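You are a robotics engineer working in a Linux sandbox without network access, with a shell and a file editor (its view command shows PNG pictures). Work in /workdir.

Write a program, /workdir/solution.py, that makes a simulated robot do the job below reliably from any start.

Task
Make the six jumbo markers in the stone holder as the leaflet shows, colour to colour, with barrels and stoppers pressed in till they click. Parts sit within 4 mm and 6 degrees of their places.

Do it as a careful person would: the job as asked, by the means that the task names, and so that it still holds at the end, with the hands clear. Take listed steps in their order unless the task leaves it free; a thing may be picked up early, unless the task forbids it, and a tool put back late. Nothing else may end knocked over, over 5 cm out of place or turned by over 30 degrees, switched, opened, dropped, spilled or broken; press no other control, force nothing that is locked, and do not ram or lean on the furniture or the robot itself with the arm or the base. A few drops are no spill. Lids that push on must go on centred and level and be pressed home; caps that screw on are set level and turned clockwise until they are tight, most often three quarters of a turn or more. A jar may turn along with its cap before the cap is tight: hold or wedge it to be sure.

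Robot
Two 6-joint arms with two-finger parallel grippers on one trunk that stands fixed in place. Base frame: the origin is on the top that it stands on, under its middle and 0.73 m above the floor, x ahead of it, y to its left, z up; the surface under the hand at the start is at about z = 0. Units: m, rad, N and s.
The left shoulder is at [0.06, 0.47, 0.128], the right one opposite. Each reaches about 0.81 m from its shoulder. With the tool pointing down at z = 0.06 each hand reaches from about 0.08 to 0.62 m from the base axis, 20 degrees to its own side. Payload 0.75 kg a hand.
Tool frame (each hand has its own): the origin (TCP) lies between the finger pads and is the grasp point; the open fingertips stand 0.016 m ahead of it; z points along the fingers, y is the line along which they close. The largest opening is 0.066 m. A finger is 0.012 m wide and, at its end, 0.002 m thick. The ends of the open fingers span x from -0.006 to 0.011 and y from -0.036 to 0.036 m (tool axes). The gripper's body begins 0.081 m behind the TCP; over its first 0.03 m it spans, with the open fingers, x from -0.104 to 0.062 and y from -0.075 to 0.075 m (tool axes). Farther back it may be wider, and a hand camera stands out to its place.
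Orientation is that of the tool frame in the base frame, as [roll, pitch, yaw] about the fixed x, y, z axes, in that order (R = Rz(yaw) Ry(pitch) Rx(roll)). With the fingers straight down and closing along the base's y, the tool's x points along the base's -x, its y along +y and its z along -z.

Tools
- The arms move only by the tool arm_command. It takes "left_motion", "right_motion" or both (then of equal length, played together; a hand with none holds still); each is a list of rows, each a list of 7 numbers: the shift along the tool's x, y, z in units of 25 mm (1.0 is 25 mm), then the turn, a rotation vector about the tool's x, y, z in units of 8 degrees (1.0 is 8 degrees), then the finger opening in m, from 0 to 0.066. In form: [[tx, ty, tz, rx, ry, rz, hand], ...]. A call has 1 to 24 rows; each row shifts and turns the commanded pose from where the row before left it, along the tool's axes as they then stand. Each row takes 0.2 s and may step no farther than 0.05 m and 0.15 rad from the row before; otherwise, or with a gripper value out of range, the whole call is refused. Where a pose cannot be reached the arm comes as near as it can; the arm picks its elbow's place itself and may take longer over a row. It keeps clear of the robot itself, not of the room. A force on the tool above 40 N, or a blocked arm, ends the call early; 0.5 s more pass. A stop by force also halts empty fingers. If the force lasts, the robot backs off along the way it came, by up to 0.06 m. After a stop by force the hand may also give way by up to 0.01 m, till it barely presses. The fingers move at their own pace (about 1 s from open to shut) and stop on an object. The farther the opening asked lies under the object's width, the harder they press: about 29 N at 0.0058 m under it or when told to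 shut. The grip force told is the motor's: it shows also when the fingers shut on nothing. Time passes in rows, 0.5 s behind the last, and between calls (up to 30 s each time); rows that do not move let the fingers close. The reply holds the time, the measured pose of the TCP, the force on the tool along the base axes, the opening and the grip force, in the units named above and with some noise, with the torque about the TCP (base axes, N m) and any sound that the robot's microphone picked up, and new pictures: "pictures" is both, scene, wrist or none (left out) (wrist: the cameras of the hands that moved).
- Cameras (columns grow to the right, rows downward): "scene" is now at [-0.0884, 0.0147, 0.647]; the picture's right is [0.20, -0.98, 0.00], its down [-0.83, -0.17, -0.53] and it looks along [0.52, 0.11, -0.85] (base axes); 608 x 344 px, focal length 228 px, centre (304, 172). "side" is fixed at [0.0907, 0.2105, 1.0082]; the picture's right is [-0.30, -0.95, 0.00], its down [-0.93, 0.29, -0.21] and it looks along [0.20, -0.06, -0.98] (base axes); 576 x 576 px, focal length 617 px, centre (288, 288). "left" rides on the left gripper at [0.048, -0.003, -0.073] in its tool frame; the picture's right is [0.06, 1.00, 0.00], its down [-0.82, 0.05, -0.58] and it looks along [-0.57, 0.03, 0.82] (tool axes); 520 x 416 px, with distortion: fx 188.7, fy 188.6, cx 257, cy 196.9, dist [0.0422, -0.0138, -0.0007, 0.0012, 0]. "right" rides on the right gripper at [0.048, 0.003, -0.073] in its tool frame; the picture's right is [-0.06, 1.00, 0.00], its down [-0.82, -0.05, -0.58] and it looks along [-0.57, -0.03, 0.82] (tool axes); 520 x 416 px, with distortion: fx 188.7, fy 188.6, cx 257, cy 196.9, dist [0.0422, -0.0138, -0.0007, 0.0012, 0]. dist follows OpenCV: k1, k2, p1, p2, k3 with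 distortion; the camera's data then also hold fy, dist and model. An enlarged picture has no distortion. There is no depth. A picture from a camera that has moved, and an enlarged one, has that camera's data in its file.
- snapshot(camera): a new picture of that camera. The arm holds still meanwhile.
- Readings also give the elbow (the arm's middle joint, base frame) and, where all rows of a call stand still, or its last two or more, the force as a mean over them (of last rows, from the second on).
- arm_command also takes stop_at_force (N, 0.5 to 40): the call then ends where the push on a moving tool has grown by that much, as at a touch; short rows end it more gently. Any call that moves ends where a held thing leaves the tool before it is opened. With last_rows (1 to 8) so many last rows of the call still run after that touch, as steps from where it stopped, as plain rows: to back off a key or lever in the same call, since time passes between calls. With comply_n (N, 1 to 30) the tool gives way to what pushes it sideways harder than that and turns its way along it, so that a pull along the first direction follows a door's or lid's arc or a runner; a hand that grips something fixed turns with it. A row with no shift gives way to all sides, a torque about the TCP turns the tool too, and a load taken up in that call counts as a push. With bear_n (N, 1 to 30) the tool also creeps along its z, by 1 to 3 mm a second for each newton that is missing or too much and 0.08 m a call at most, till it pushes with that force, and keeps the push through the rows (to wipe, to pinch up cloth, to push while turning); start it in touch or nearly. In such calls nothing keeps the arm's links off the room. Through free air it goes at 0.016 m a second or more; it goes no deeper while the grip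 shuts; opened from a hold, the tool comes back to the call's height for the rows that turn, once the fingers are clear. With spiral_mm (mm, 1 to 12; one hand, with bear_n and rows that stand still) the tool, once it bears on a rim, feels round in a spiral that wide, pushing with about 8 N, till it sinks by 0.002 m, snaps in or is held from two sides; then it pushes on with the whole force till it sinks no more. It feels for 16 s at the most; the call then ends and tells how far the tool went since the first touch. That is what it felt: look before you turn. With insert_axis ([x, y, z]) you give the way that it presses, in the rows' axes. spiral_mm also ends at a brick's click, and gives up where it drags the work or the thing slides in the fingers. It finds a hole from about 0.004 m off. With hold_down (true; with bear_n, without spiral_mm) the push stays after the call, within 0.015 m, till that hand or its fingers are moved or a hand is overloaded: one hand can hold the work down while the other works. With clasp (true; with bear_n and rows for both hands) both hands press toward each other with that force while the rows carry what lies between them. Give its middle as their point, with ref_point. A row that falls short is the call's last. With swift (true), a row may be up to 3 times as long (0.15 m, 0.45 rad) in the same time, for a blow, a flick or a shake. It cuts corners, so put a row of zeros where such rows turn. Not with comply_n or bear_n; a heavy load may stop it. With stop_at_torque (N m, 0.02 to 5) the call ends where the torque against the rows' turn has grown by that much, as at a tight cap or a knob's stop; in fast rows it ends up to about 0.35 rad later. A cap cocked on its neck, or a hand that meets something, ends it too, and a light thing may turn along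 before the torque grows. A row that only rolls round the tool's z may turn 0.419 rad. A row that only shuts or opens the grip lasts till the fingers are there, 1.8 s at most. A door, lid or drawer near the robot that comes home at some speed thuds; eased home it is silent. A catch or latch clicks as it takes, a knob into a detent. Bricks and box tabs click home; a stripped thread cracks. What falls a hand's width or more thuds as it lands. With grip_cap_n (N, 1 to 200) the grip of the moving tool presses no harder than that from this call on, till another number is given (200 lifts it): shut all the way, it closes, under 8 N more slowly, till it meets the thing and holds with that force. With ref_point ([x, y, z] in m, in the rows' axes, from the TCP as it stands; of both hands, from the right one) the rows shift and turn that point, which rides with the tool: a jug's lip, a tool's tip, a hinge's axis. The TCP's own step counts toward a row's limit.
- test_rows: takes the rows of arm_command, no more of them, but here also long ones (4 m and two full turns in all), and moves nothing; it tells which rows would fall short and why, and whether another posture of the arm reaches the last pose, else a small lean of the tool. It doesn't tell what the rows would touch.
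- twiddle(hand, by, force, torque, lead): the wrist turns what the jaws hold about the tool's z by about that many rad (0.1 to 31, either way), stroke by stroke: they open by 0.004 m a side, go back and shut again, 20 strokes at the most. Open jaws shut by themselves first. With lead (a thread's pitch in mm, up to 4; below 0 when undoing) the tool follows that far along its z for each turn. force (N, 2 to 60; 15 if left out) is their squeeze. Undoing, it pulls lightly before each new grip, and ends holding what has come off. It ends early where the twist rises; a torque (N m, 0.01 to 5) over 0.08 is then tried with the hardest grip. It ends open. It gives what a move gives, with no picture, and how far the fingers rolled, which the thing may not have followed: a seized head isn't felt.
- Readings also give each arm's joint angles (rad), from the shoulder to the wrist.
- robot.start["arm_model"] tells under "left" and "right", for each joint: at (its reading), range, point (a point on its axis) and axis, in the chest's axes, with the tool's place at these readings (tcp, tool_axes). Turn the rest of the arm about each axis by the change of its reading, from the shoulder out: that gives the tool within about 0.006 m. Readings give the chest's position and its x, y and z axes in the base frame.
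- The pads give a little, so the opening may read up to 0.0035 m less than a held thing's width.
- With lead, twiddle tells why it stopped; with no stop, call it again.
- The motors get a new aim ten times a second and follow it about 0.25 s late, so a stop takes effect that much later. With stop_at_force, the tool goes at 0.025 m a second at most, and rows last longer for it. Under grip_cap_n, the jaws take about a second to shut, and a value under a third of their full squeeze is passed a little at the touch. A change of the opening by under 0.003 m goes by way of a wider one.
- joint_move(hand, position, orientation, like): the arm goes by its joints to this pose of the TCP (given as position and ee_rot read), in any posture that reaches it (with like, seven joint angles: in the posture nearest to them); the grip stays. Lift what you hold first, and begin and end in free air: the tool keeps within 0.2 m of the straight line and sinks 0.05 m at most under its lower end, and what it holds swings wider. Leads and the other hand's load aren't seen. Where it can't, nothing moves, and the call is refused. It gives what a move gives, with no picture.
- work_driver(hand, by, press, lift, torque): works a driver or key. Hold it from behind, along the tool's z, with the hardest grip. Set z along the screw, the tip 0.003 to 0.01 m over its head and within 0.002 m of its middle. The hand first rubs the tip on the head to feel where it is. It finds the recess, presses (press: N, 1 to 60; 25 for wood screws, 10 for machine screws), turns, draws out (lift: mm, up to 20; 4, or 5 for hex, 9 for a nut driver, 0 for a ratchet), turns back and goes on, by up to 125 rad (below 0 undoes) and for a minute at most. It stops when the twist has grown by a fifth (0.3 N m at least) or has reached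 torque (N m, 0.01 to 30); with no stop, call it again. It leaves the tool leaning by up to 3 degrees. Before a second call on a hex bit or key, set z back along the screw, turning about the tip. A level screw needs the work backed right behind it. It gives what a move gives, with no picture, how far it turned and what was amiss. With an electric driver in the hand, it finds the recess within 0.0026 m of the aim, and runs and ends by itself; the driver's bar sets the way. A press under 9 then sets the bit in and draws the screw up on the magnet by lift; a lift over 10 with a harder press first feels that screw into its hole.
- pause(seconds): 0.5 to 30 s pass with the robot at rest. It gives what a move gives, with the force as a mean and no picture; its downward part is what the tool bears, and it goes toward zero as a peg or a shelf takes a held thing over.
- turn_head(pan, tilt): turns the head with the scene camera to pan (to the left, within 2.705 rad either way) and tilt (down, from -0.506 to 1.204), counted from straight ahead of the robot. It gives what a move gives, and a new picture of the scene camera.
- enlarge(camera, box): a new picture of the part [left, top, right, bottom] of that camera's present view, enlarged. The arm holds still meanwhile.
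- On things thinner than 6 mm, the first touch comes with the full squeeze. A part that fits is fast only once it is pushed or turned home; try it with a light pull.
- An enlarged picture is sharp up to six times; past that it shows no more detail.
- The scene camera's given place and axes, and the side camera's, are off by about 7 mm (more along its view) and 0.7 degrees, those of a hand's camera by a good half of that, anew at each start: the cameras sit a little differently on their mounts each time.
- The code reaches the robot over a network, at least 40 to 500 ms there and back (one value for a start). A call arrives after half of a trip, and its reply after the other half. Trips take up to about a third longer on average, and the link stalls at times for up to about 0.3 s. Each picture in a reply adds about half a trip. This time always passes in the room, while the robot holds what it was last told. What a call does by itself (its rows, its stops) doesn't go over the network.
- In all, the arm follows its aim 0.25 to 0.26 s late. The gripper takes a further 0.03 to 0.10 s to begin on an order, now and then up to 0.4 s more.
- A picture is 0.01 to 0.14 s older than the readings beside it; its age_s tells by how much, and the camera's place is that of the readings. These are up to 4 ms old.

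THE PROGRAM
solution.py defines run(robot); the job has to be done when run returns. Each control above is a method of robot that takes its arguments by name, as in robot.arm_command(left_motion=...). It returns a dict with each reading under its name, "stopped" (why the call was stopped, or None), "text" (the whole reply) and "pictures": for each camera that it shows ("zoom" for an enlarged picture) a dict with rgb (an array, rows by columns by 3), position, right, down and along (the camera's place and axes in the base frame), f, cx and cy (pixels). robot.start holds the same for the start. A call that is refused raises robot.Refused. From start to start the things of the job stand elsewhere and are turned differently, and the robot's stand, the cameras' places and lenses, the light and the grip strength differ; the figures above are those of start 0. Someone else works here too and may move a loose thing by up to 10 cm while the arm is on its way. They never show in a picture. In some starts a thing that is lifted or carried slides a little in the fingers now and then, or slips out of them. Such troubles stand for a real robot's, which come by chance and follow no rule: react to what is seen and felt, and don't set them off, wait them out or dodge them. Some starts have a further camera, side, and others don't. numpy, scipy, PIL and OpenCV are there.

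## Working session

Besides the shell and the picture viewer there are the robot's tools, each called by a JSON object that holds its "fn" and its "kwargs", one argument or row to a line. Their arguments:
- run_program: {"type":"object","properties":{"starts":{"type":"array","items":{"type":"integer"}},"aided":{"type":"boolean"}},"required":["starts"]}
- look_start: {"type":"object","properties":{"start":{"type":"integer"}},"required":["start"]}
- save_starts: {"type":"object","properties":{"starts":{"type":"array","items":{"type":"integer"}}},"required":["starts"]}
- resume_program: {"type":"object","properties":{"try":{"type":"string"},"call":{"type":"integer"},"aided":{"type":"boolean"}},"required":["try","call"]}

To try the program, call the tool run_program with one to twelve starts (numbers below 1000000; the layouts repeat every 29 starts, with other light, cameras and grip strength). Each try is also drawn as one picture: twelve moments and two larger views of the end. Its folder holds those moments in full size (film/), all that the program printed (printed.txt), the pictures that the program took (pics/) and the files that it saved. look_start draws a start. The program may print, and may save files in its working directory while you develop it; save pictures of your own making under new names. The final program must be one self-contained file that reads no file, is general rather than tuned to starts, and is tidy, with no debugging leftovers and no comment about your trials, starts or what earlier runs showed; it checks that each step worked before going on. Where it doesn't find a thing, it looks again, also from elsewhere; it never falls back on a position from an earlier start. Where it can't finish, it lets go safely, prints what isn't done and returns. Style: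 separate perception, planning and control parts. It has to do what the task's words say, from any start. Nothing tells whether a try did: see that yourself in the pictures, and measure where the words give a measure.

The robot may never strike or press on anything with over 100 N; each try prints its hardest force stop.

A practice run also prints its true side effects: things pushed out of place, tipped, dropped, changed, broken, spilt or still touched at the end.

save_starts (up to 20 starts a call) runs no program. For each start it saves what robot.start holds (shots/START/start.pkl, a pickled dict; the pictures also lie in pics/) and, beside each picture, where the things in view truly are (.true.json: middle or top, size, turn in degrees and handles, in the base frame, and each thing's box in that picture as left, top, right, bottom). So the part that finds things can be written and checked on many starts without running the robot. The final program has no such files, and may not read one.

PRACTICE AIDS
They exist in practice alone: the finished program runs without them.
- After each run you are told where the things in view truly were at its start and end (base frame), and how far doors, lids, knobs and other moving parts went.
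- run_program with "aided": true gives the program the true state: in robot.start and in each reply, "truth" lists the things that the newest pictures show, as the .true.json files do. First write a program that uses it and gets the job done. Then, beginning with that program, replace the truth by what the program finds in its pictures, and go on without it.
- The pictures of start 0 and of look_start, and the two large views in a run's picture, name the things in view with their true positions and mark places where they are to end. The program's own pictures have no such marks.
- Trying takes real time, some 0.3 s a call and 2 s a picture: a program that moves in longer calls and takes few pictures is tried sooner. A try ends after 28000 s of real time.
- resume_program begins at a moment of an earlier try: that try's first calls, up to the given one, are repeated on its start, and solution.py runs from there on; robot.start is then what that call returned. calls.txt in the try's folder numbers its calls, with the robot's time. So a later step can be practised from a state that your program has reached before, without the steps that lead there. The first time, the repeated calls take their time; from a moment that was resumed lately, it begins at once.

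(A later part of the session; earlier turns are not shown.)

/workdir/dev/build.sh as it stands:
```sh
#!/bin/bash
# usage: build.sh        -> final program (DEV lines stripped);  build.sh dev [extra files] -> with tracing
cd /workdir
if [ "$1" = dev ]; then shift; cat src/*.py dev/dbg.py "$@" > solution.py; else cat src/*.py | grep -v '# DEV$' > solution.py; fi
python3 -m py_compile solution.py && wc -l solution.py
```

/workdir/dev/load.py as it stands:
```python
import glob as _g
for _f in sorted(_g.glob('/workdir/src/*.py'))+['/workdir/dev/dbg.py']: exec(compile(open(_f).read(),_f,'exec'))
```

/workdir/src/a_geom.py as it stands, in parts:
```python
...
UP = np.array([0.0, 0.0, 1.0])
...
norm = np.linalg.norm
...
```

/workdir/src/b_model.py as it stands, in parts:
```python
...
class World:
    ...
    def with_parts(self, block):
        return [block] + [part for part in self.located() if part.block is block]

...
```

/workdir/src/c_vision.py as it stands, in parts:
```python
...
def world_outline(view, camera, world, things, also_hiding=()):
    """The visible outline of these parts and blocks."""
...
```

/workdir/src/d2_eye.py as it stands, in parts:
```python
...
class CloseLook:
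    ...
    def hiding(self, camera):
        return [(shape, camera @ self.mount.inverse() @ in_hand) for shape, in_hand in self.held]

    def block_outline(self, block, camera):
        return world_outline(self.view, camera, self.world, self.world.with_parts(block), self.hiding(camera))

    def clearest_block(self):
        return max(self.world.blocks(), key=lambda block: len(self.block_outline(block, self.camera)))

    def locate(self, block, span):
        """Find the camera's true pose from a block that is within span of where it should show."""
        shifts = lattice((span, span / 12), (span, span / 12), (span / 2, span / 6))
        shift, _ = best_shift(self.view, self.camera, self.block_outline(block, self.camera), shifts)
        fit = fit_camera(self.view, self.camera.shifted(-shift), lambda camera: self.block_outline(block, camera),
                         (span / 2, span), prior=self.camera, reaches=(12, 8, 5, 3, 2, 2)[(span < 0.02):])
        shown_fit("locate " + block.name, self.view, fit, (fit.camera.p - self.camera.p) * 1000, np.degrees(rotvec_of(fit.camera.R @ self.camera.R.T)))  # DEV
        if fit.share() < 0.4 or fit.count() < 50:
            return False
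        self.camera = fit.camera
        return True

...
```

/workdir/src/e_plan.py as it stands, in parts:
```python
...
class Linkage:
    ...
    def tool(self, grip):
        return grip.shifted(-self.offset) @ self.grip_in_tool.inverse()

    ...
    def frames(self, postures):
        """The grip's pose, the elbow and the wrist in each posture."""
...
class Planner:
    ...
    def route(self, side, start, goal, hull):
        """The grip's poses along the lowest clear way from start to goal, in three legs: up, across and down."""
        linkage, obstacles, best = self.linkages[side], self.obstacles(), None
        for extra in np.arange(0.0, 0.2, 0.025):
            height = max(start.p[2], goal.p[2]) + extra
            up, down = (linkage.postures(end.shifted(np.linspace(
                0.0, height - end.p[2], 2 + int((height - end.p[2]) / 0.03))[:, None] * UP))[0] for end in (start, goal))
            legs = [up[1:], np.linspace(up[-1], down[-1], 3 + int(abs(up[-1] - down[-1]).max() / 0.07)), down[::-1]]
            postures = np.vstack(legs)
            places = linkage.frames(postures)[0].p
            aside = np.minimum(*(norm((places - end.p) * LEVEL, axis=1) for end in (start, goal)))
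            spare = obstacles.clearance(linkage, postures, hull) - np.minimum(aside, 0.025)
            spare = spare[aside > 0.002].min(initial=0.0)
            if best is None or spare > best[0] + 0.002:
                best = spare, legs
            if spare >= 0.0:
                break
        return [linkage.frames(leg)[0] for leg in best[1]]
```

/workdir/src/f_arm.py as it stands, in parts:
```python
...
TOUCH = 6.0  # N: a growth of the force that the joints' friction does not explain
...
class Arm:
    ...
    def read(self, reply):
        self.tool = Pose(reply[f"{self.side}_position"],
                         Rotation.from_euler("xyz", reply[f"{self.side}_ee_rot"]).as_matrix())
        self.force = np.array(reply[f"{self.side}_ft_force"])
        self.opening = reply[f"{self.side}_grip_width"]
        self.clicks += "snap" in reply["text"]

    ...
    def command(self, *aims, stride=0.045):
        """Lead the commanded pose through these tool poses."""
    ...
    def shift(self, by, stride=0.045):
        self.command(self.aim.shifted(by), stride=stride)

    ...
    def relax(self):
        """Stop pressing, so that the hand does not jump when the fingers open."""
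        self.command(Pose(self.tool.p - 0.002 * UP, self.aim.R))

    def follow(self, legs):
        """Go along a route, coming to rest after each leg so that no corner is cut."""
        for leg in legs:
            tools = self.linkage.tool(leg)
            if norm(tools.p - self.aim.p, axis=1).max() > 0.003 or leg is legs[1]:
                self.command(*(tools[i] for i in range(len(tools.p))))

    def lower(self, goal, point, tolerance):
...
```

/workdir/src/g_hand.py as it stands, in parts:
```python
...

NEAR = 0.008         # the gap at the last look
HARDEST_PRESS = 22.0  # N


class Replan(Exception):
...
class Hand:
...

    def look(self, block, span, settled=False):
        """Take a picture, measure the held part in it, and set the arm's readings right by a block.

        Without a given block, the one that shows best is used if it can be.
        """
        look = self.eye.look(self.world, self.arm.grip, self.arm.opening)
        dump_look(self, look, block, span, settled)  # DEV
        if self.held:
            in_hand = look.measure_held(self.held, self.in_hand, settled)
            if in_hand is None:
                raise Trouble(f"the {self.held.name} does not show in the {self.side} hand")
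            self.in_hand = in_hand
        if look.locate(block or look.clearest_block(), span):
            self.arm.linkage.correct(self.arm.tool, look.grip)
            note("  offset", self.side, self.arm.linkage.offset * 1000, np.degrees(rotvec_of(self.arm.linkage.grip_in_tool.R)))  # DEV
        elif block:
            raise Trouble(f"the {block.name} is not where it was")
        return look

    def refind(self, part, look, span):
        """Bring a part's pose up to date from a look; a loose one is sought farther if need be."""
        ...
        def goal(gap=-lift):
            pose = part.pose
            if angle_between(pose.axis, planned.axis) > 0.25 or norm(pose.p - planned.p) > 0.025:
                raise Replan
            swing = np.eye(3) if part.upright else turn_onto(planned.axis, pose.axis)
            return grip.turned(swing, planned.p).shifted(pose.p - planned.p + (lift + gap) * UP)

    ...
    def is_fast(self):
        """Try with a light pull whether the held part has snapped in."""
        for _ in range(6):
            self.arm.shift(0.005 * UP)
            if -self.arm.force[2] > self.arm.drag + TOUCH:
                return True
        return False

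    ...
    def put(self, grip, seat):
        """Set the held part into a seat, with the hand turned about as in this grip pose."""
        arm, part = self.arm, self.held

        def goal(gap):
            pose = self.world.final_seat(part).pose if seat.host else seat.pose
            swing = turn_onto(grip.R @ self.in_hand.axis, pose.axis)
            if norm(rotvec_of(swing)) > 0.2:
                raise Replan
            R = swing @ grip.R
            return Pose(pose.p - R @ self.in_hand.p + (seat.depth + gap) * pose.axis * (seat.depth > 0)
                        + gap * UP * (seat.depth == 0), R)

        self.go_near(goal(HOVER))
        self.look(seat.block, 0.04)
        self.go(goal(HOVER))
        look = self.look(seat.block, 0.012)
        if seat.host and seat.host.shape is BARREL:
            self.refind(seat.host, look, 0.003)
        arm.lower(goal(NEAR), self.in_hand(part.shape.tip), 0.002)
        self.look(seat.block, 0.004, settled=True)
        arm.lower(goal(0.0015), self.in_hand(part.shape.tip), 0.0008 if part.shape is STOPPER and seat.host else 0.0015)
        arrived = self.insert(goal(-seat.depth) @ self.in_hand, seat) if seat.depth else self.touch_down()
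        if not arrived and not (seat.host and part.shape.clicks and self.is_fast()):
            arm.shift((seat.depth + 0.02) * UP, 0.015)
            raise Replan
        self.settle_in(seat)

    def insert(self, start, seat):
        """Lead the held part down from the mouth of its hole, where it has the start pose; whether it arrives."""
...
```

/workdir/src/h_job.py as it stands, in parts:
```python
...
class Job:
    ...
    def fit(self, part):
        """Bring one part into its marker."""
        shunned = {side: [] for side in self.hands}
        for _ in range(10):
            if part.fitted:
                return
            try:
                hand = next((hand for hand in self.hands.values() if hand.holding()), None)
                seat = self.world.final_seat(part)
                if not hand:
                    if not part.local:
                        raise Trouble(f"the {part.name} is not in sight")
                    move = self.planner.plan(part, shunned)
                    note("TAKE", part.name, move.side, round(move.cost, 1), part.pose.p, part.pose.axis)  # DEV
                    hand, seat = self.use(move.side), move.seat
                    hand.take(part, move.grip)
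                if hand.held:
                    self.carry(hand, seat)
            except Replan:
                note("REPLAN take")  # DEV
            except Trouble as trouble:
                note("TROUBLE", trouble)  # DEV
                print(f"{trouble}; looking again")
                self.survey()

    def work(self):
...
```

```bash
cd /workdir; cut -c1-190 runs/015_start0/trace.txt | grep -v '   loose' | head -260
```

```text
      [l #1 t=1.1 n=2 p=[317.  150.3 264.5] e=[-2.3   1.3   0.56] a=0.3 f=[-4.4  4.8 -4. ] w=66.1]  
      [l #2 t=4.7 n=15 p=[329.8 471.2 263.8] e=[-0.17  1.18 -1.46] a=1.1 f=[ 3.5 -1.2  2.7] w=66.1]  
    mount 112 1.0 [ 50.34   1.68 -77.31]
      [r #4 t=6.2 n=2 p=[342.5 -82.2 265.1] e=[-0.7  -0.8   1.17] a=0.5 f=[-6.  -6.9 -5.6] w=66.1]  
      [r #5 t=10.6 n=19 p=[ 329.2 -470.   262.8] e=[-0.77 -0.02 -2.46] a=1.1 f=[3.5 0.2 3.6] w=66.1]  
    mount 112 1.0 [ 42.95   6.19 -75.41]
SURVEY #11
  found red stopper 1.05 [np.float64(1.05), np.float64(0.68), np.float64(0.53), np.float64(0.5), np.float64(0.36)]
  found orange stopper 1.12 [np.float64(1.12), np.float64(0.71), np.float64(0.68), np.float64(0.66), np.float64(0.63), np.float64(0.52), np.float64(0.5), np.float64(0.5)]
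  found yellow stopper 1.09 [np.float64(1.09), np.float64(0.69), np.float64(0.61), np.float64(0.58), np.float64(0.58)]
  found green stopper 1.0 [np.float64(1.0), np.float64(0.75), np.float64(0.71), np.float64(0.61), np.float64(0.5)]
  found blue stopper 1.06 [np.float64(1.06), np.float64(0.8), np.float64(0.78), np.float64(0.67), np.float64(0.66)]
  found purple stopper 1.12 [np.float64(1.12), np.float64(0.72), np.float64(0.53), np.float64(0.53), np.float64(0.38)]
TAKE red barrel left 0.2 [0.36 0.43 0.14] [0. 0. 1.]
      [l #12 t=26.9 n=12 p=[349.1 427.  260.6] e=[-2.58  1.21 -2.78] a=0.8 f=[-3.3  0.7 -3.4] w=34.0]  
      [l #13 t=28.0 n=3 p=[350.1 426.2 207.6] e=[-1.58  0.41  3.26] a=1.0 f=[-0.2 -0.2  3.2] w=34.0]  
  LOOK #14 left span 0.04
    locate barrel rack 619 0.88 [ 3.27 -1.86 -1.16] [-0.25 -0.81  0.57]
  offset left [ 3.85 -1.43 -0.28] [ 0.31 -0.68 -0.69]
    measure red barrel 117 1.0 [ 1.13  0.47 -1.97] [-0.02 -0.    1.  ]
      [l #15 t=29.8 n=1 p=[350.  426.3 206.5] e=[-0.1  0.1 -1.1] a=0.7 f=[ 2.4 -1.2  1.5] w=34.0]  
      [l #16 t=31.0 n=3 p=[350.5 429.2 205.8] e=[-2.85 -0.04 -1.77] a=1.0 f=[-3.9  1.3 -3.3] w=34.0]  
      [l #17 t=32.0 n=2 p=[353.9 428.4 185.6] e=[ 0.55 -0.84  3.25] a=0.9 f=[-0.2  0.   3.1] w=34.0]  
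  LOOK #18 left span 0.012
    locate barrel rack 688 0.88 [ 0.09 -0.21  0.12] [-0.06 -0.03  0.1 ]
  offset left [ 3.94 -1.57 -0.15] [ 0.35 -0.7  -0.81]
    measure red barrel 139 0.99 [-0.36 -0.17  0.74] [-0.  0.  1.]
      [l #19 t=33.5 n=1 p=[352.7 428.7 169. ] e=[ 0.25 -1.34  2.95] a=1.1 f=[0.3 0.5 1.8] w=34.0]  
      [l #20 t=34.2 n=1 p=[352.  428.7 161.7] e=[-0.54 -1.62  2.82] a=1.1 f=[ 0.  -0.6  2.4] w=34.0]  
      [l #21 t=35.0 n=1 p=[353.5 428.3 158.6] e=[ 0.18 -2.52  2.88] a=1.1 f=[ 0.5 -0.7  2.7] w=34.0]  
      [l #22 t=35.8 n=1 p=[353.2 429.6 155.9] e=[ 0.44 -2.09  2.18] a=1.1 f=[ 0.2 -1.1  2.7] w=34.0]  
  lowered 0 [-0.32 -0.34  0.06]
  LOOK #23 left span 0.006
    locate barrel rack 603 0.83 [-0.29 -0.08 -0.13] [ 0.08  0.1  -0.01]
  offset left [ 3.56 -1.59 -0.37] [ 0.25 -0.63 -0.77]
    measure red barrel 145 0.95 [0.17 0.05 0.07] [-0.01 -0.    1.  ]
      [l #24 t=37.4 n=1 p=[352.7 430.  143.6] e=[-0.18 -1.54  2.89] a=1.1 f=[0.6 0.  2.3] w=34.0]  
      [l #25 t=38.1 n=1 p=[353.7 429.6 137.3] e=[ 0.14 -1.32  2.83] a=1.1 f=[0.2 0.2 2.8] w=34.0]  
      [l #26 t=39.0 n=1 p=[353.  429.9 133.9] e=[-0.42 -0.87  2.21] a=1.1 f=[0.6 1.1 2.4] w=34.0]  
      [l #27 t=39.7 n=1 p=[353.  429.5 131.5] e=[-0.64 -0.96  1.81] a=1.1 f=[-0.3  1.   2.2] w=34.0]  
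  lowered 0 [ 0.45 -0.2   0.75]
      [l #28 t=40.9 n=1 p=[352.8 429.2 131.2] e=[-0.84 -1.26  1.51] a=0.9 f=[-0.9 -0.5  4.2] w=17.9]  
  took red barrel [-5.89 -0.15 -4.01] 17.636194999647206 [-0.3   0.   -0.95]
      [l #29 t=42.0 n=3 p=[352.5 431.  167.5] e=[-1.14  0.54 -7.19] a=1.1 f=[ 0.8 -1.  -3.9] w=17.9]  
PUT red barrel left 0.0 final
      [l #30 t=43.8 n=5 p=[350.1 431.4 287. ] e=[-2.4   0.4  -4.65] a=0.7 f=[-2.9  0.7 -4.5] w=17.9]  
      [l #31 t=46.4 n=10 p=[277.7 257.7 291.2] e=[-2.97  2.76 -0.47] a=0.4 f=[-1.5  2.1 -2.4] w=17.9]  
      [l #32 t=47.7 n=4 p=[279.7 254.6 218.3] e=[-0.97 -0.34  1.63] a=0.3 f=[ 3.8 -2.9  1.6] w=17.9]  
  LOOK #33 left span 0.04
    held kept red barrel 147 0.97 [-5.62  0.15 -4.31] 17.38 [ 33.22  -0.67 119.75]
    held moved red barrel 147 0.97 [-5.64  0.15 -4.29] 17.4 [ 33.23  -0.67 119.77]
    locate holder 350 0.98 [-0.56 -3.73  0.83] [-0.26 -0.26 -0.1 ]
  offset left [ 3.18 -5.67  0.93] [ 0.31 -1.   -0.68]
      [l #34 t=50.1 n=3 p=[282.  257.2 217.5] e=[-2.72  1.41 -0.78] a=0.5 f=[-3.   2.5 -2.8] w=17.9]  
      [l #35 t=51.1 n=2 p=[282.6 256.6 205.6] e=[-2.12  0.81  4.73] a=0.8 f=[ 0.  -0.1  2. ] w=17.9]  
  LOOK #36 left span 0.012
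    held kept red barrel 145 0.97 [-5.6   0.16 -4.35] 17.36 [ 33.2   -0.66 119.73]
    held moved red barrel 146 0.97 [-5.63  0.17 -4.31] 17.38 [ 33.2   -0.66 119.75]
    locate holder 362 0.99 [-0.43 -0.    0.34] [-0.09 -0.12 -0.06]
  offset left [ 2.83 -5.82  1.46] [ 0.31 -1.15 -0.62]
      [l #37 t=53.0 n=1 p=[285.3 255.4 187.7] e=[-1.71  0.31  4.62] a=0.9 f=[-0.3  0.3  2.5] w=17.9]  
      [l #38 t=53.7 n=1 p=[284.6 255.9 179.8] e=[-2.31  0.43  4.64] a=0.9 f=[ 0.2 -0.4  3.2] w=17.9]  
      [l #39 t=54.5 n=1 p=[286.7 255.5 176. ] e=[-0.47 -0.1   4.42] a=1.0 f=[ 0.  -0.1  2.4] w=17.9]  
      [l #40 t=55.2 n=1 p=[285.2 256.7 172.5] e=[-0.13  0.45  2.92] a=0.7 f=[ 1.3 -1.6  2. ] w=17.9]  
  lowered 0 [ 0.04 -0.97  0.8 ]
  LOOK #41 left span 0.004
    held kept red barrel 145 0.96 [-5.6   0.16 -4.35] 17.36 [ 33.19  -0.66 119.73]
    held moved red barrel 144 0.96 [-5.61  0.16 -4.33] 17.35 [ 33.16  -0.72 119.75]
    locate holder 313 0.98 [-0.07 -0.28 -0.04] [0.05 0.03 0.04]
  offset left [ 2.77 -6.02  1.35] [ 0.29 -1.1  -0.65]
      [l #42 t=57.2 n=1 p=[285.7 256.3 170. ] e=[0.28 0.49 3.49] a=0.8 f=[0.  0.2 2. ] w=17.9]  
      [l #43 t=58.0 n=1 p=[285.2 256.7 167.5] e=[0.09 1.01 2.99] a=0.9 f=[ 0.6 -0.6  3.1] w=17.9]  
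  lowered 0 [-0.22 -0.55 -0.6 ]
  depth -32.1 push 0.7 tip [ 0.22  0.55 32.1 ] top [ 0.05  0.6  32.1 ]
      [l #44 t=58.8 n=1 p=[286.  256.  165.8] e=[1.   0.58 4.29] a=0.8 f=[0.4 0.3 2.6] w=17.9]  
  depth -30.4 push 0.2 tip [ 0.92 -0.07 30.4 ] top [ 0.85 -0.1  30.4 ]
      [l #45 t=59.5 n=1 p=[285.1 256.1 162.6] e=[0.56 0.65 4.09] a=0.9 f=[0.2 0.7 2.8] w=17.9]  
  depth -27.2 push 0.4 tip [-0.14 -0.15 27.2 ] top [-0.04  0.01 27.2 ]
      [l #46 t=60.3 n=1 p=[285.  255.8 159.2] e=[0.39 0.28 3.69] a=0.9 f=[-0.7 -0.4  2.7] w=17.9]  
  depth -23.8 push 0.3 tip [-0.14 -0.53 23.8 ] top [-0.15 -0.29 23.8 ]
      [l #47 t=61.1 n=1 p=[285.1 255.9 155.7] e=[0.42 0.11 3.19] a=0.9 f=[-0.2 -0.1  2.4] w=17.9]  
  depth -20.3 push 0.0 tip [-0.04 -0.43 20.3 ] top [-0.05 -0.19 20.3 ]
      [l #48 t=61.9 n=1 p=[284.9 256.2 154.2] e=[0.2  0.19 4.69] a=0.9 f=[0.  0.5 4.7] w=17.9]  
  depth -18.8 push 2.3 tip [-0.24 -0.13 18.8 ] top [-0.25  0.11 18.8 ]
      [l #49 t=62.6 n=1 p=[285.8 255.1 152.6] e=[ 0.98 -0.97  6.09] a=1.2 f=[-2.1 -0.1  6.5] w=17.9]  
  depth -17.2 push 4.1 tip [ 1.14 -1.64 17.21] top [ 0.63 -0.98 17.21]
      [l #50 t=63.5 n=1 p=[285.6 255.3 148.8] e=[ 1.35 -1.59  5.29] a=1.3 f=[ 1.6 -1.5  4.5] w=17.9]  
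  depth -13.4 push 2.1 tip [ 1.03 -1.52 13.41] top [ 0.43 -0.78 13.41]
      [l #51 t=64.3 n=1 p=[285.5 255.6 146.3] e=[ 1.77 -2.05  5.79] a=1.4 f=[ 1.  -1.1  7.7] w=17.9]  
  depth -10.9 push 5.3 tip [ 1.12 -1.39 10.92] top [ 0.32 -0.47 10.91]
      [l #52 t=65.0 n=1 p=[285.7 255.6 144.6] e=[ 2.53 -2.75  7.09] a=1.6 f=[ 1.3 -2.2 11.2] w=17.9]  
  depth -9.2 push 8.8 tip [ 1.78 -1.63  9.23] top [ 0.51 -0.47  9.22]
      [l #53 t=65.8 n=1 p=[284.9 256.3 144.6] e=[ 1.73 -2.05  2.09] a=1.4 f=[ 2.2 -1.5  3.4] w=17.9]  
      [l #54 t=66.6 n=1 p=[283.1 257.9 144.5] e=[-0.07 -0.45 -3.01] a=0.5 f=[ 1.1 -1.2 -3.3] w=17.9]  
      [l #55 t=67.3 n=1 p=[281.  259.7 144.9] e=[-2.17  1.35 -7.61] a=0.7 f=[ 0.6 -1.4 -8.6] w=17.9]  
      [l #56 t=68.1 n=1 p=[281.6 259.1 144.5] e=[ 0.6 -0.6  1.6] a=0.6 f=[ 1.6 -2.9  5.2] w=17.9]  
      [l #57 t=69.9 n=1 p=[281.8 259.  144.6] e=[ 0.8 -0.7  1.7] a=0.7 f=[-1.9  1.2 -1. ] w=34.0]  
      [l #58 t=70.9 n=2 p=[279.7 261.1 190.1] e=[-1.3   1.4  -6.08] a=0.5 f=[ 0.3 -1.4 -3.7] w=34.0]  
  LOOK #59 left span 0.012
    locate holder 364 0.79 [-1.37  3.98 -8.54] [-1.42 -1.35 -0.79]
  offset left [ 2.14 -4.24 -4.76] [ 0.71 -3.05  0.02]
    measure red barrel 128 0.72 [-1.75  1.78  2.77] [0.01 0.   1.  ]
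  SEATED red barrel [-106.79   -1.75  143.77] [-0.    0.01  1.  ]
TAKE orange barrel left 0.3 [0.3  0.46 0.14] [0. 0. 1.]
      [l #60 t=72.9 n=1 p=[278.3 262.7 204.8] e=[-1.4   1.6  -5.08] a=0.5 f=[-0.7 -0.5 -3.7] w=34.0]  
      [l #61 t=76.3 n=14 p=[293.6 461.9 207.3] e=[ 1.81  0.38 -2.2 ] a=1.1 f=[ 4.5 -0.1  1.5] w=34.0]  
  LOOK #62 left span 0.04
    locate barrel rack 374 0.9 [3.58 0.35 6.78] [1.47 1.85 0.88]
  offset left [ 3.88 -1.26 -0.46] [-0.18 -0.82 -0.74]
    measure orange barrel 117 0.94 [ 0.04 -0.01 -0.06] [-0.  0.  1.]
      [l #63 t=78.4 n=3 p=[292.9 459.  205.4] e=[ 0.42  1.36 -1.97] a=1.1 f=[5.6 0.5 1.9] w=34.0]  
      [l #64 t=79.4 n=2 p=[293.5 458.8 186.5] e=[1.02 1.16 2.04] a=1.2 f=[ 0.  -0.6  2.4] w=34.0]  
  LOOK #65 left span 0.012
    locate barrel rack 397 0.9 [-0.08 -0.24  0.1 ] [ 0.07 -0.03  0.12]
  offset left [ 3.9  -1.3  -0.36] [-0.27 -0.83 -0.84]
    measure orange barrel 150 0.99 [ 0.44 -0.15 -0.77] [ 0. -0.  1.]
      [l #66 t=80.9 n=1 p=[292.4 456.6 169.9] e=[0.48 0.06 1.87] a=1.1 f=[-1.1  0.7  2.5] w=34.0]  
      [l #67 t=81.7 n=1 p=[293.2 456.3 160.9] e=[ 0.83 -1.06  0.18] a=1.1 f=[0.3 0.4 3.2] w=34.0]  
      [l #68 t=82.5 n=1 p=[292.6 456.9 159. ] e=[ 0.49 -1.56  0.65] a=1.1 f=[ 0.4 -0.1  2.3] w=34.0]  
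      [l #69 t=83.3 n=1 p=[293.1 457.9 156.7] e=[ 0.84 -0.86  0.35] a=1.0 f=[ 0.1 -0.1  2.5] w=34.0]  
  lowered 0 [-0.2  -0.41 -0.11]
  LOOK #70 left span 0.006
    locate barrel rack 353 0.93 [ 0.13  0.12 -0.73] [-0.12  0.03 -0.05]
  offset left [ 3.97 -1.37 -1.07] [-0.15 -0.85 -0.81]
    measure orange barrel 143 0.99 [-0.01 -0.    0.04] [ 0.01 -0.    1.  ]
      [l #71 t=84.9 n=1 p=[292.6 458.  144.4] e=[ 0.48 -0.6   0.9 ] a=1.0 f=[ 0.4 -0.7  2. ] w=34.0]  
      [l #72 t=85.7 n=1 p=[293.3 458.  138.1] e=[ 1.08 -0.38  0.68] a=1.0 f=[-0.3 -0.3  3.5] w=34.0]  
      [l #73 t=86.4 n=1 p=[292.2 458.3 134.9] e=[0.22 0.13 0.1 ] a=0.9 f=[ 0.9 -0.1  2.3] w=34.0]  
      [l #74 t=87.2 n=1 p=[292.2 458.1 133.6] e=[-0.1  0.3  0.8] a=0.9 f=[ 0.7 -0.1  3. ] w=34.0]  
  lowered 0 [ 0.61 -0.53 -0.26]
      [l #75 t=88.4 n=1 p=[292.3 457.6 132.6] e=[ 0.  -0.2 -0.2] a=1.0 f=[-0.1  0.6  4.9] w=17.6]  
  took orange barrel [-3.38  0.17 -4.4 ] 10.427063470425184 [-0.18  0.   -0.98]
      [l #76 t=89.5 n=3 p=[290.1 457.1 170.4] e=[-2.2 -0.7 -7.4] a=1.1 f=[ 0.5  0.  -4.2] w=17.6]  
PUT orange barrel left 0.3 final
      [l #77 t=91.2 n=5 p=[286.8 458.  310.7] e=[-3.3   0.9  -5.74] a=0.7 f=[-2.7 -0.5 -4.5] w=17.6]  
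      [l #78 t=94.6 n=14 p=[276.1 232.1 315. ] e=[-2.15  4.1  -1.5 ] a=0.3 f=[-3.3  2.5 -2.8] w=17.6]  
  LOOK #79 left span 0.04
    held kept orange barrel 137 0.93 [-3.56  0.02 -4.06] 9.06 [ 16.92  -0.11 124.32]
    held moved orange barrel 51 0.5 [  4.52   0.28 -11.81] -0.96 [  2.34  -0.16 118.17]
    locate holder 252 0.87 [-0.48 -1.19  1.01] [-0.69 -0.18 -0.39]
  offset left [ 3.29 -3.5   0.74] [-0.01 -1.56 -0.44]
      [l #80 t=96.7 n=1 p=[276.2 232.  313.6] e=[ 0.1 -0.1 -1.4] a=0.2 f=[ 3.  -3.4  4.1] w=17.6]  
      [l #81 t=98.1 n=4 p=[284.7 214.1 314.1] e=[-1.25  3.25 -0.8 ] a=0.6 f=[-4.1  3.7 -5.1] w=17.6]  
      [l #82 t=99.6 n=5 p=[286.9 209.7 200.7] e=[ 0.95 -1.15 -1.17] a=0.5 f=[ 2.4 -3.4  1.5] w=17.6]  
  LOOK #83 left span 0.012
    held kept orange barrel 142 0.97 [-3.63  0.01 -3.94] 9.05 [ 16.81  -0.09 124.44]
    held moved orange barrel 142 0.97 [-3.67  0.   -3.89] 9.06 [ 16.8   -0.1  124.49]
    locate holder 263 0.79 [-1.22 -1.26  0.4 ] [-0.03 -0.24  0.04]
  offset left [ 2.39 -4.78  1.25] [-0.23 -1.67 -0.45]
      [l #84 t=101.7 n=1 p=[285.2 211.4 186.5] e=[-0.54 -1.92 -0.93] a=0.2 f=[ 2.7 -4.   2. ] w=17.6]  
      [l #85 t=102.4 n=1 p=[286.5 213.5 180.9] e=[-0.52 -0.52  0.09] a=0.1 f=[ 2.1 -3.1  2.6] w=17.6]  
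      [l #86 t=103.2 n=1 p=[286.8 213.2 178.6] e=[-0.03  0.25  1.34] a=0.3 f=[ 2.2 -1.3  2.7] w=17.6]  
      [l #87 t=104.0 n=1 p=[286.8 213.4 176.6] e=[0.84 0.78 1.62] a=0.3 f=[ 1.5 -2.1  2.7] w=17.6]  
      [l #88 t=104.7 n=1 p=[285.6 212.3 175.6] e=[0.51 0.2  2.62] a=0.4 f=[ 1.2 -1.1  2.7] w=17.6]  
  lowered 0 [ 0.15  0.77 -1.16]
  LOOK #89 left span 0.004
    held kept orange barrel 134 0.91 [-3.63  0.   -3.94] 9.05 [ 16.81  -0.09 124.44]
    held moved orange barrel 18 0.26 [ 11.42   0.41 -17.84] -16.49 [-25.48   1.22 106.81]
    locate holder 224 0.71 [-0.38  0.93 -0.54] [-0.19 -0.22 -0.03]
  offset left [ 2.24 -4.08  0.99] [-0.37 -1.92 -0.4 ]
      [l #90 t=106.8 n=1 p=[285.3 212.7 171.5] e=[0.3  0.36 2.6 ] a=0.5 f=[ 0.9 -2.5  1.6] w=17.6]  
      [l #91 t=107.6 n=1 p=[284.8 213.  169.6] e=[-0.14  0.65  2.7 ] a=0.5 f=[ 0.5 -0.4  2.3] w=17.6]  
      [l #92 t=108.3 n=1 p=[285.1 212.8 169. ] e=[-0.04  0.6   4.1 ] a=0.6 f=[ 0.9 -1.2  2.1] w=17.6]  
  lowered 0 [ 0.    0.14 -0.82]
  depth -32.3 push 0.0 tip [-0.   -0.14 32.32] top [-1.93  1.31 32.3 ]
      [l #93 t=109.1 n=1 p=[285.4 212.5 166. ] e=[0.26 0.23 4.1 ] a=0.6 f=[ 0.4 -0.4  1.1] w=17.6]  
  depth -29.3 push -1.0 tip [ 0.46 -0.52 29.32] top [-1.64  1.02 29.3 ]
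      [l #94 t=109.8 n=1 p=[284.9 213.2 162.7] e=[-0.01  0.67  3.8 ] a=0.7 f=[-0.1  0.5  2.7] w=17.6]  
  depth -26.0 push 0.6 tip [ 0.    0.07 26.02] top [-2.14  1.72 26.  ]
      [l #95 t=110.6 n=1 p=[285.  213.2 158.9] e=[0.09 0.71 3.  ] a=0.7 f=[ 1.3 -1.3  2.4] w=17.6]  
  depth -22.2 push 0.3 tip [ 0.1   0.07 22.22] top [-2.04  1.72 22.2 ]
      [l #96 t=111.4 n=1 p=[285.7 212.4 156.6] e=[ 0.84 -0.06  3.7 ] a=0.6 f=[ 0.4 -0.6  2.3] w=17.6]  
  depth -19.9 push 0.2 tip [ 0.76 -0.62 19.92] top [-1.34  0.92 19.9 ]
      [l #97 t=112.2 n=1 p=[285.1 212.6 154.3] e=[ 0.62 -0.17  4.4 ] a=0.8 f=[ 0.2 -0.3  5.4] w=17.6]  
  depth -17.6 push 3.3 tip [ 0.24 -0.65 17.63] top [-1.94  1.12 17.6 ]
      [l #98 t=112.9 n=1 p=[285.3 212.9 152. ] e=[ 0.94 -0.19  5.1 ] a=0.9 f=[ 0.2 -0.3  6.2] w=17.6]  
  depth -15.3 push 4.1 tip [ 0.53 -0.59 15.33] top [-1.74  1.43 15.3 ]
      [l #99 t=113.7 n=1 p=[285.2 213.  149.2] e=[ 1.11 -0.39  5.3 ] a=0.9 f=[ 0.1 -0.8  4.9] w=17.6]  
  depth -12.5 push 2.8 tip [ 0.67 -0.4  12.53] top [-1.85  1.53 12.5 ]
      [l #100 t=114.5 n=1 p=[284.9 212.8 147.2] e=[ 1.14 -0.79  6.3 ] a=1.0 f=[-0.5 -0.7  7.2] w=17.6]  
  depth -10.5 push 5.1 tip [ 0.45 -0.84 10.54] top [-2.15  1.33 10.5 ]
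      [l #101 t=115.2 n=1 p=[285.1 212.2 145.8] e=[ 1.57 -1.81  7.9 ] a=1.3 f=[ 0.4 -0.7 10.7] w=17.6]  
  depth -9.1 push 8.6 tip [ 0.87 -2.04  9.16] top [-1.96  0.75  9.1 ]
      [l #102 t=116.0 n=1 p=[285.  212.4 145.8] e=[ 1.47 -1.61  2.9 ] a=1.3 f=[ 2.3 -0.3  4.6] w=17.6]  
      [l #103 t=116.8 n=1 p=[283.8 215.2 145.8] e=[ 0.27  1.19 -2.1 ] a=0.4 f=[-0.7  0.6 -2.9] w=17.6]  
      [l #104 t=117.5 n=1 p=[283.5 216.6 147.7] e=[-0.03  2.59 -5.2 ] a=0.3 f=[-0.3  1.6 -6.4] w=17.6]  
      [l #105 t=118.3 n=1 p=[283.1 216.3 151.8] e=[-0.43  2.29 -6.1 ] a=0.5 f=[ 0.6  1.8 -6.3] w=17.6]  
      [l #106 t=119.1 n=1 p=[283.5 216.2 155. ] e=[-0.03  2.19 -7.9 ] a=0.7 f=[ 2.4 -0.8 -3.4] w=17.6]  
      [l #107 t=119.8 n=1 p=[282.4 215.4 160. ] e=[-1.13  1.39 -7.9 ] a=0.9 f=[ 1.2  0.1 -4.2] w=17.6]  
      [l #108 t=121.2 n=4 p=[281.3 214.5 211.1] e=[-2.23  0.49 -6.8 ] a=0.8 f=[ 1.2  0.3 -3.7] w=17.6]  
REPLAN put
PUT orange barrel left 0.5 final
      [l #109 t=122.7 n=4 p=[278.5 216.7 314.1] e=[-2.8   2.2  -1.16] a=0.4 f=[-3.1  3.3 -5.2] w=17.6]  
      [l #110 t=123.8 n=3 p=[282.1 227.6 313.8] e=[ 1.3  -0.92 -1.48] a=0.3 f=[ 4.5 -4.7  4.1] w=17.6]  
  LOOK #111 left span 0.04
    held kept orange barrel 134 0.96 [-2.89 -0.09 -4.12] 6.2 [ 11.16   0.7  125.12]
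    held moved orange barrel 70 0.6 [ 1.69 -0.01 -8.47] -0.3 [  1.     0.77 121.53]
    locate holder 254 0.9 [ 1.1   0.83 -0.01] [ 0.12  0.38 -0.06]
  offset left [ 2.81 -3.13  0.72] [-0.04 -1.67 -0.38]
      [l #112 t=126.4 n=4 p=[284.6 213.1 314.5] e=[-2.08  3.06  0.82] a=0.8 f=[-3.6  4.2 -4.7] w=17.6]  
      [l #113 t=127.9 n=5 p=[287.2 209.7 201.4] e=[ 0.52 -0.34 -0.5 ] a=0.5 f=[ 2.7 -4.1  3.3] w=17.6]  
  LOOK #114 left span 0.012
    held kept orange barrel 135 0.97 [-2.92 -0.11 -4.06] 6.15 [ 11.01   0.73 125.19]
    held moved orange barrel 38 0.4 [  5.04   0.05 -11.58] -5.46 [ -7.33   0.45 117.83]
    locate holder 241 0.78 [-1.12 -1.56  0.79] [ 0.04 -0.29  0.06]
  offset left [ 2.1  -4.63  1.56] [-0.33 -1.74 -0.41]
      [l #115 t=130.0 n=1 p=[286.1 211.4 186.3] e=[-0.9  -0.61 -0.59] a=0.3 f=[ 4.4 -3.9  1.7] w=17.6]  
      [l #116 t=130.7 n=1 p=[287.1 211.6 181.2] e=[-0.94 -0.63  1.02] a=0.4 f=[ 1.8 -3.1  1.7] w=17.6]  
      [l #117 t=131.5 n=1 p=[287.1 212.  178.6] e=[-0.34 -0.98  2.32] a=0.4 f=[ 2.1 -2.1  2. ] w=17.6]  
      [l #118 t=132.3 n=1 p=[286.7 212.4 175.7] e=[-0.4  -0.79  1.89] a=0.4 f=[ 1.8 -2.5  1.4] w=17.6]  
      [l #119 t=133.0 n=1 p=[286.5 212.6 173.9] e=[-0.47 -0.61  2.09] a=0.5 f=[ 1.3 -1.6  1.3] w=17.6]  
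  lowered 0 [-0.23 -0.09  0.2 ]
  LOOK #120 left span 0.004
    held kept orange barrel 127 0.91 [-2.92 -0.11 -4.06] 6.15 [ 11.01   0.73 125.19]
    held moved orange barrel 69 0.58 [ 1.8  -0.03 -8.6 ] -0.25 [  1.24   0.64 121.4 ]
    locate holder 217 0.71 [-0.34  0.81 -0.68] [-0.23 -0.17 -0.03]
  offset left [ 1.94 -4.11  1.16] [-0.41 -2.01 -0.37]
      [l #121 t=135.2 n=1 p=[286.8 212.6 172.5] e=[ 0.05 -0.56  3.94] a=0.6 f=[ 1.1 -0.1  2. ] w=17.6]  
      [l #122 t=136.1 n=1 p=[285.8 213.3 169. ] e=[-0.55  0.07  2.93] a=0.5 f=[ 1.  -1.7  2.5] w=17.6]  
  lowered 0 [ 0.27 -0.8  -1.02]
  depth -32.5 push 0.5 tip [-0.27  0.8  32.52] top [-1.81  2.27 32.5 ]
      [l #123 t=136.8 n=1 p=[287.  212.5 167.6] e=[ 0.51 -0.32  4.53] a=0.8 f=[-0.1  0.2  2. ] w=17.6]  
  depth -31.1 push 0.0 tip [ 1.38 -0.51 31.13] top [-0.62  1.49 31.1 ]
      [l #124 t=137.6 n=1 p=[286.2 213.2 164.8] e=[0.4  0.12 4.73] a=0.7 f=[ 0.8 -0.3  2.7] w=17.6]  
  depth -28.3 push 0.7 tip [ 0.53  0.31 28.32] top [-1.42  2.18 28.3 ]
      [l #125 t=138.4 n=1 p=[286.4 213.2 161.4] e=[0.87 0.28 4.33] a=0.8 f=[0.2 0.5 3.3] w=17.6]  
  depth -24.9 push 1.3 tip [ 0.78  0.19 24.93] top [-1.22  2.19 24.9 ]
      [l #126 t=139.1 n=1 p=[286.1 212.9 158.8] e=[0.96 0.07 4.73] a=0.8 f=[ 0.6 -0.7  2.9] w=17.6]  
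  depth -22.3 push 0.9 tip [ 0.71 -0.02 22.33] top [-1.52  1.89 22.3 ]
      [l #127 t=139.9 n=1 p=[285.8 213.1 155.5] e=[1.01 0.26 4.43] a=0.8 f=[0.8 0.1 3. ] w=17.6]  
  depth -19.0 push 1.0 tip [ 0.41  0.18 19.03] top [-1.82  2.09 19.  ]
      [l #128 t=140.7 n=1 p=[285.8 212.9 153.6] e=[1.22 0.15 5.53] a=0.9 f=[1.1 1.2 4.7] w=17.6]  
  depth -17.1 push 2.7 tip [ 0.5  -0.26 17.13] top [-1.83  1.89 17.1 ]
      [l #129 t=141.4 n=1 p=[285.8 212.5 150.8] e=[ 1.47 -0.38  5.73] a=1.0 f=[1.2 0.3 5.2] w=17.6]  
  depth -14.3 push 3.2 tip [ 0.59 -0.9  14.34] top [-1.83  1.5  14.29]
      [l #130 t=142.2 n=1 p=[285.5 213.  148.5] e=[ 1.46 -0.33  6.43] a=1.2 f=[ 0.9 -0.4  5.9] w=17.6]  
  depth -12.0 push 3.9 tip [ 0.51 -0.59 12.05] top [-2.14  2.   11.99]
      [l #131 t=142.9 n=1 p=[285.4 213.  146.9] e=[ 1.62 -0.62  7.83] a=1.3 f=[0.5 0.  8. ] w=17.6]  
  depth -10.4 push 6.0 tip [ 0.59 -0.79 10.45] top [-2.24  2.01 10.39]
      [l #132 t=143.7 n=1 p=[285.8 212.5 145.1] e=[ 2.32 -1.52  9.03] a=1.6 f=[ 1.5 -1.4 12.5] w=17.6]  
  depth -8.6 push 10.5 tip [ 1.35 -1.84  8.67] top [-1.85  1.52  8.59]
      [l #133 t=144.5 n=1 p=[285.4 213.  145. ] e=[ 1.92 -1.02  3.93] a=1.3 f=[-0.2  0.6  2.1] w=17.6]  
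      [l #134 t=145.3 n=1 p=[283.9 215.7 145.1] e=[ 0.42  1.68 -0.97] a=0.5 f=[-2.5  2.  -6.3] w=17.6]  
      [l #135 t=146.0 n=1 p=[283.8 216.2 147.3] e=[ 0.32  2.18 -3.77] a=0.1 f=[-1.4  1.6 -5.6] w=17.6]  
      [l #136 t=146.8 n=1 p=[283.8 215.7 151.3] e=[ 0.32  1.68 -4.77] a=0.2 f=[-0.7  1.2 -5.4] w=17.6]  
      [l #137 t=147.5 n=1 p=[284.2 215.8 154.5] e=[ 0.72  1.78 -6.57] a=0.4 f=[ 1.4  0.4 -4.7] w=17.6]  
      [l #138 t=148.3 n=1 p=[284.  215.1 159.1] e=[ 0.52  1.08 -6.97] a=0.6 f=[ 0.3  0.3 -3.2] w=17.6]  
      [l #139 t=149.7 n=4 p=[283.6 213.5 209. ] e=[ 0.12 -0.52 -7.07] a=0.6 f=[ 1.5 -0.5 -2.9] w=17.6]  
REPLAN put
PUT orange barrel left 1.7 final
      [l #140 t=151.0 n=3 p=[282.2 214.8 274.4] e=[-1.4   1.3  -1.65] a=0.1 f=[-2.1  2.8 -4. ] w=17.6]  
      [l #141 t=156.4 n=34 p=[281.2 210.  276.2] e=[-1.15  4.45  0.14] a=37.7 f=[-1.   3.  -2.6] w=17.7]  
      [l #142 t=158.9 n=34 p=[281.  207.9 276.9] e=[-1.35  2.35  0.84] a=0.2 f=[-3.1  4.4 -3.9] w=17.7]  
  LOOK #143 left span 0.04
    held kept orange barrel 128 0.97 [-2.16 -0.13 -4.35] 3.62 [  6.04   1.47 125.38]
    held moved orange barrel 128 0.97 [-2.22 -0.12 -4.27] 3.62 [  5.99   1.47 125.46]
    locate holder 243 0.81 [ -1.87 -10.23  -0.39] [-0.42 -0.34  0.33]
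  offset left [  0.23 -14.66   0.66] [ 0.09 -1.88 -0.75]
      [l #144 t=161.6 n=4 p=[289.4 222.1 274.1] e=[-0.24 -0.65 -2.68] a=0.3 f=[ 4.9 -5.   2.6] w=17.7]  
      [l #145 t=162.9 n=4 p=[290.3 222.1 203.8] e=[ 0.66 -0.65  2.05] a=0.3 f=[ 1.5 -2.1  2.3] w=17.7]  
```

```bash
cd /workdir; cat > dev/sub.py <<'EOF'
def sub(path, old, new, count=1):
    path='/workdir/src/'+path if not path.startswith('/') else path
    s=open(path).read(); assert old in s, (path, old); open(path,'w').write(s.replace(old,new,count))
def between(path, a, b, new):
    path='/workdir/src/'+path if not path.startswith('/') else path
    s=open(path).read(); i=s.index(a); j=s.index(b,i) if b else len(s); open(path,'w').write(s[:i]+new+s[j:])
EOF
python3 - <<'EOF'
exec(open('/workdir/dev/sub.py').read())
sub('g_hand.py','self.insert(goal(-seat.depth) @ self.in_hand, seat)','self.insert(goal(0.0) @ self.in_hand, seat)')
sub('g_hand.py','''        for _ in range(6):
            self.arm.shift(0.005 * UP)
            if -self.arm.force[2] > self.arm.drag + TOUCH:
                return True
        return False''','''        self.arm.relax()
        height = self.arm.tool.p[2]
        for _ in range(10):
            self.arm.shift(0.004 * UP)
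            if self.arm.tool.p[2] > height + 0.004:
                break
            if -self.arm.force[2] > self.arm.drag + TEST_PULL:
                return True
        return False''')
sub('g_hand.py','HARDEST_PRESS = 22.0  # N\n','HARDEST_PRESS = 22.0  # N\nTEST_PULL = 10.0      # N\n')
sub('g_hand.py','NEAR = 0.008         #','NEAR = 0.008          #')
sub('g_hand.py','def look(self, block, span, settled=False):','def look(self, block, span, settled=False, but=None):')
sub('g_hand.py','look.locate(block or look.clearest_block(), span)','look.locate(block or look.clearest_block(), span, but)')
sub('g_hand.py','''            look = self.look(seat.block, 0.012)
            self.refind(part if part.local else seat.host, look, 0.003)''','''            look = self.look(seat.block, 0.012, but=part)
            self.refind(part if part.local else seat.host, look, 0.006)''')
sub('d2_eye.py','''    def block_outline(self, block, camera):
        return world_outline(self.view, camera, self.world, self.world.with_parts(block), self.hiding(camera))
''','''    def block_outline(self, block, camera, but=None):
        things = [thing for thing in self.world.with_parts(block) if thing is not but]
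        return world_outline(self.view, camera, self.world, things, self.hiding(camera))
''')
sub('d2_eye.py','def locate(self, block, span):','def locate(self, block, span, but=None):')
sub('d2_eye.py','self.block_outline(block, self.camera), shifts)','self.block_outline(block, self.camera, but), shifts)')
sub('d2_eye.py','self.block_outline(block, camera),\n','self.block_outline(block, camera, but),\n')
sub('f_arm.py','''            tools = self.linkage.tool(leg)
            if norm(tools.p - self.aim.p, axis=1).max() > 0.003 or leg is legs[1]:
                self.command(*(tools[i] for i in range(len(tools.p))))
''','''            tools = self.linkage.tool(leg)
            self.command(*(tools[i] for i in range(1, len(tools.p))))
''')
sub('e_plan.py','legs = [up[1:], np.linspace(up[-1], down[-1], 3 + int','legs = [up, np.linspace(up[-1], down[-1], 2 + int')
sub('e_plan.py','return [linkage.frames(leg)[0] for leg in best[1]]','return [linkage.frames(leg)[0] for leg in best[1] if abs(leg[-1] - leg[0]).max() > 0.003]')
sub('h_job.py','''                print(f"{trouble}; looking again")
''','''                print(f"{trouble}; looking again")
                dev_limit()  # DEV
''')
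open('/workdir/dev/dbg.py','a').write('''TROUBLES=[0]; MAXT=[4]
def dev_limit():
    TROUBLES[0]+=1
    if TROUBLES[0]>=MAXT[0]: raise SystemError('dev limit')
''')
EOF
dev/build.sh dev; grep -n "TROUBLE\|PUT\|TAKE\|REPLAN" runs/015_start0/trace.txt | head -30
```

```text
1704 solution.py
74:TAKE red barrel left 0.2 [0.36 0.43 0.14] [0. 0. 1.]
105:PUT red barrel left 0.0 final
164:TAKE orange barrel left 0.3 [0.3  0.46 0.14] [0. 0. 1.]
194:PUT orange barrel left 0.3 final
251:REPLAN put
252:PUT orange barrel left 0.5 final
309:REPLAN put
310:PUT orange barrel left 1.7 final
364:REPLAN put
365:PUT orange barrel left 2.8 final
431:REPLAN put
432:PUT orange barrel left 2.2 [0.3  0.46 0.14]
487:REPLAN put
488:PUT orange barrel left 2.5 [0.3  0.46 0.14]
543:REPLAN put
544:TROUBLE the orange barrel found no seat
615:PUT orange barrel left 3.9 final
671:REPLAN put
672:PUT orange barrel left 5.8 final
735:REPLAN put
736:PUT orange barrel left 7.1 final
791:REPLAN put
792:PUT orange barrel left 8.6 final
847:REPLAN put
848:PUT orange barrel left 8.5 [0.36 0.43 0.14]
904:REPLAN put
905:PUT orange barrel left 8.0 [0.3  0.46 0.14]
960:REPLAN put
961:TROUBLE the orange barrel found no seat
1032:PUT orange barrel left 9.5 final
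```

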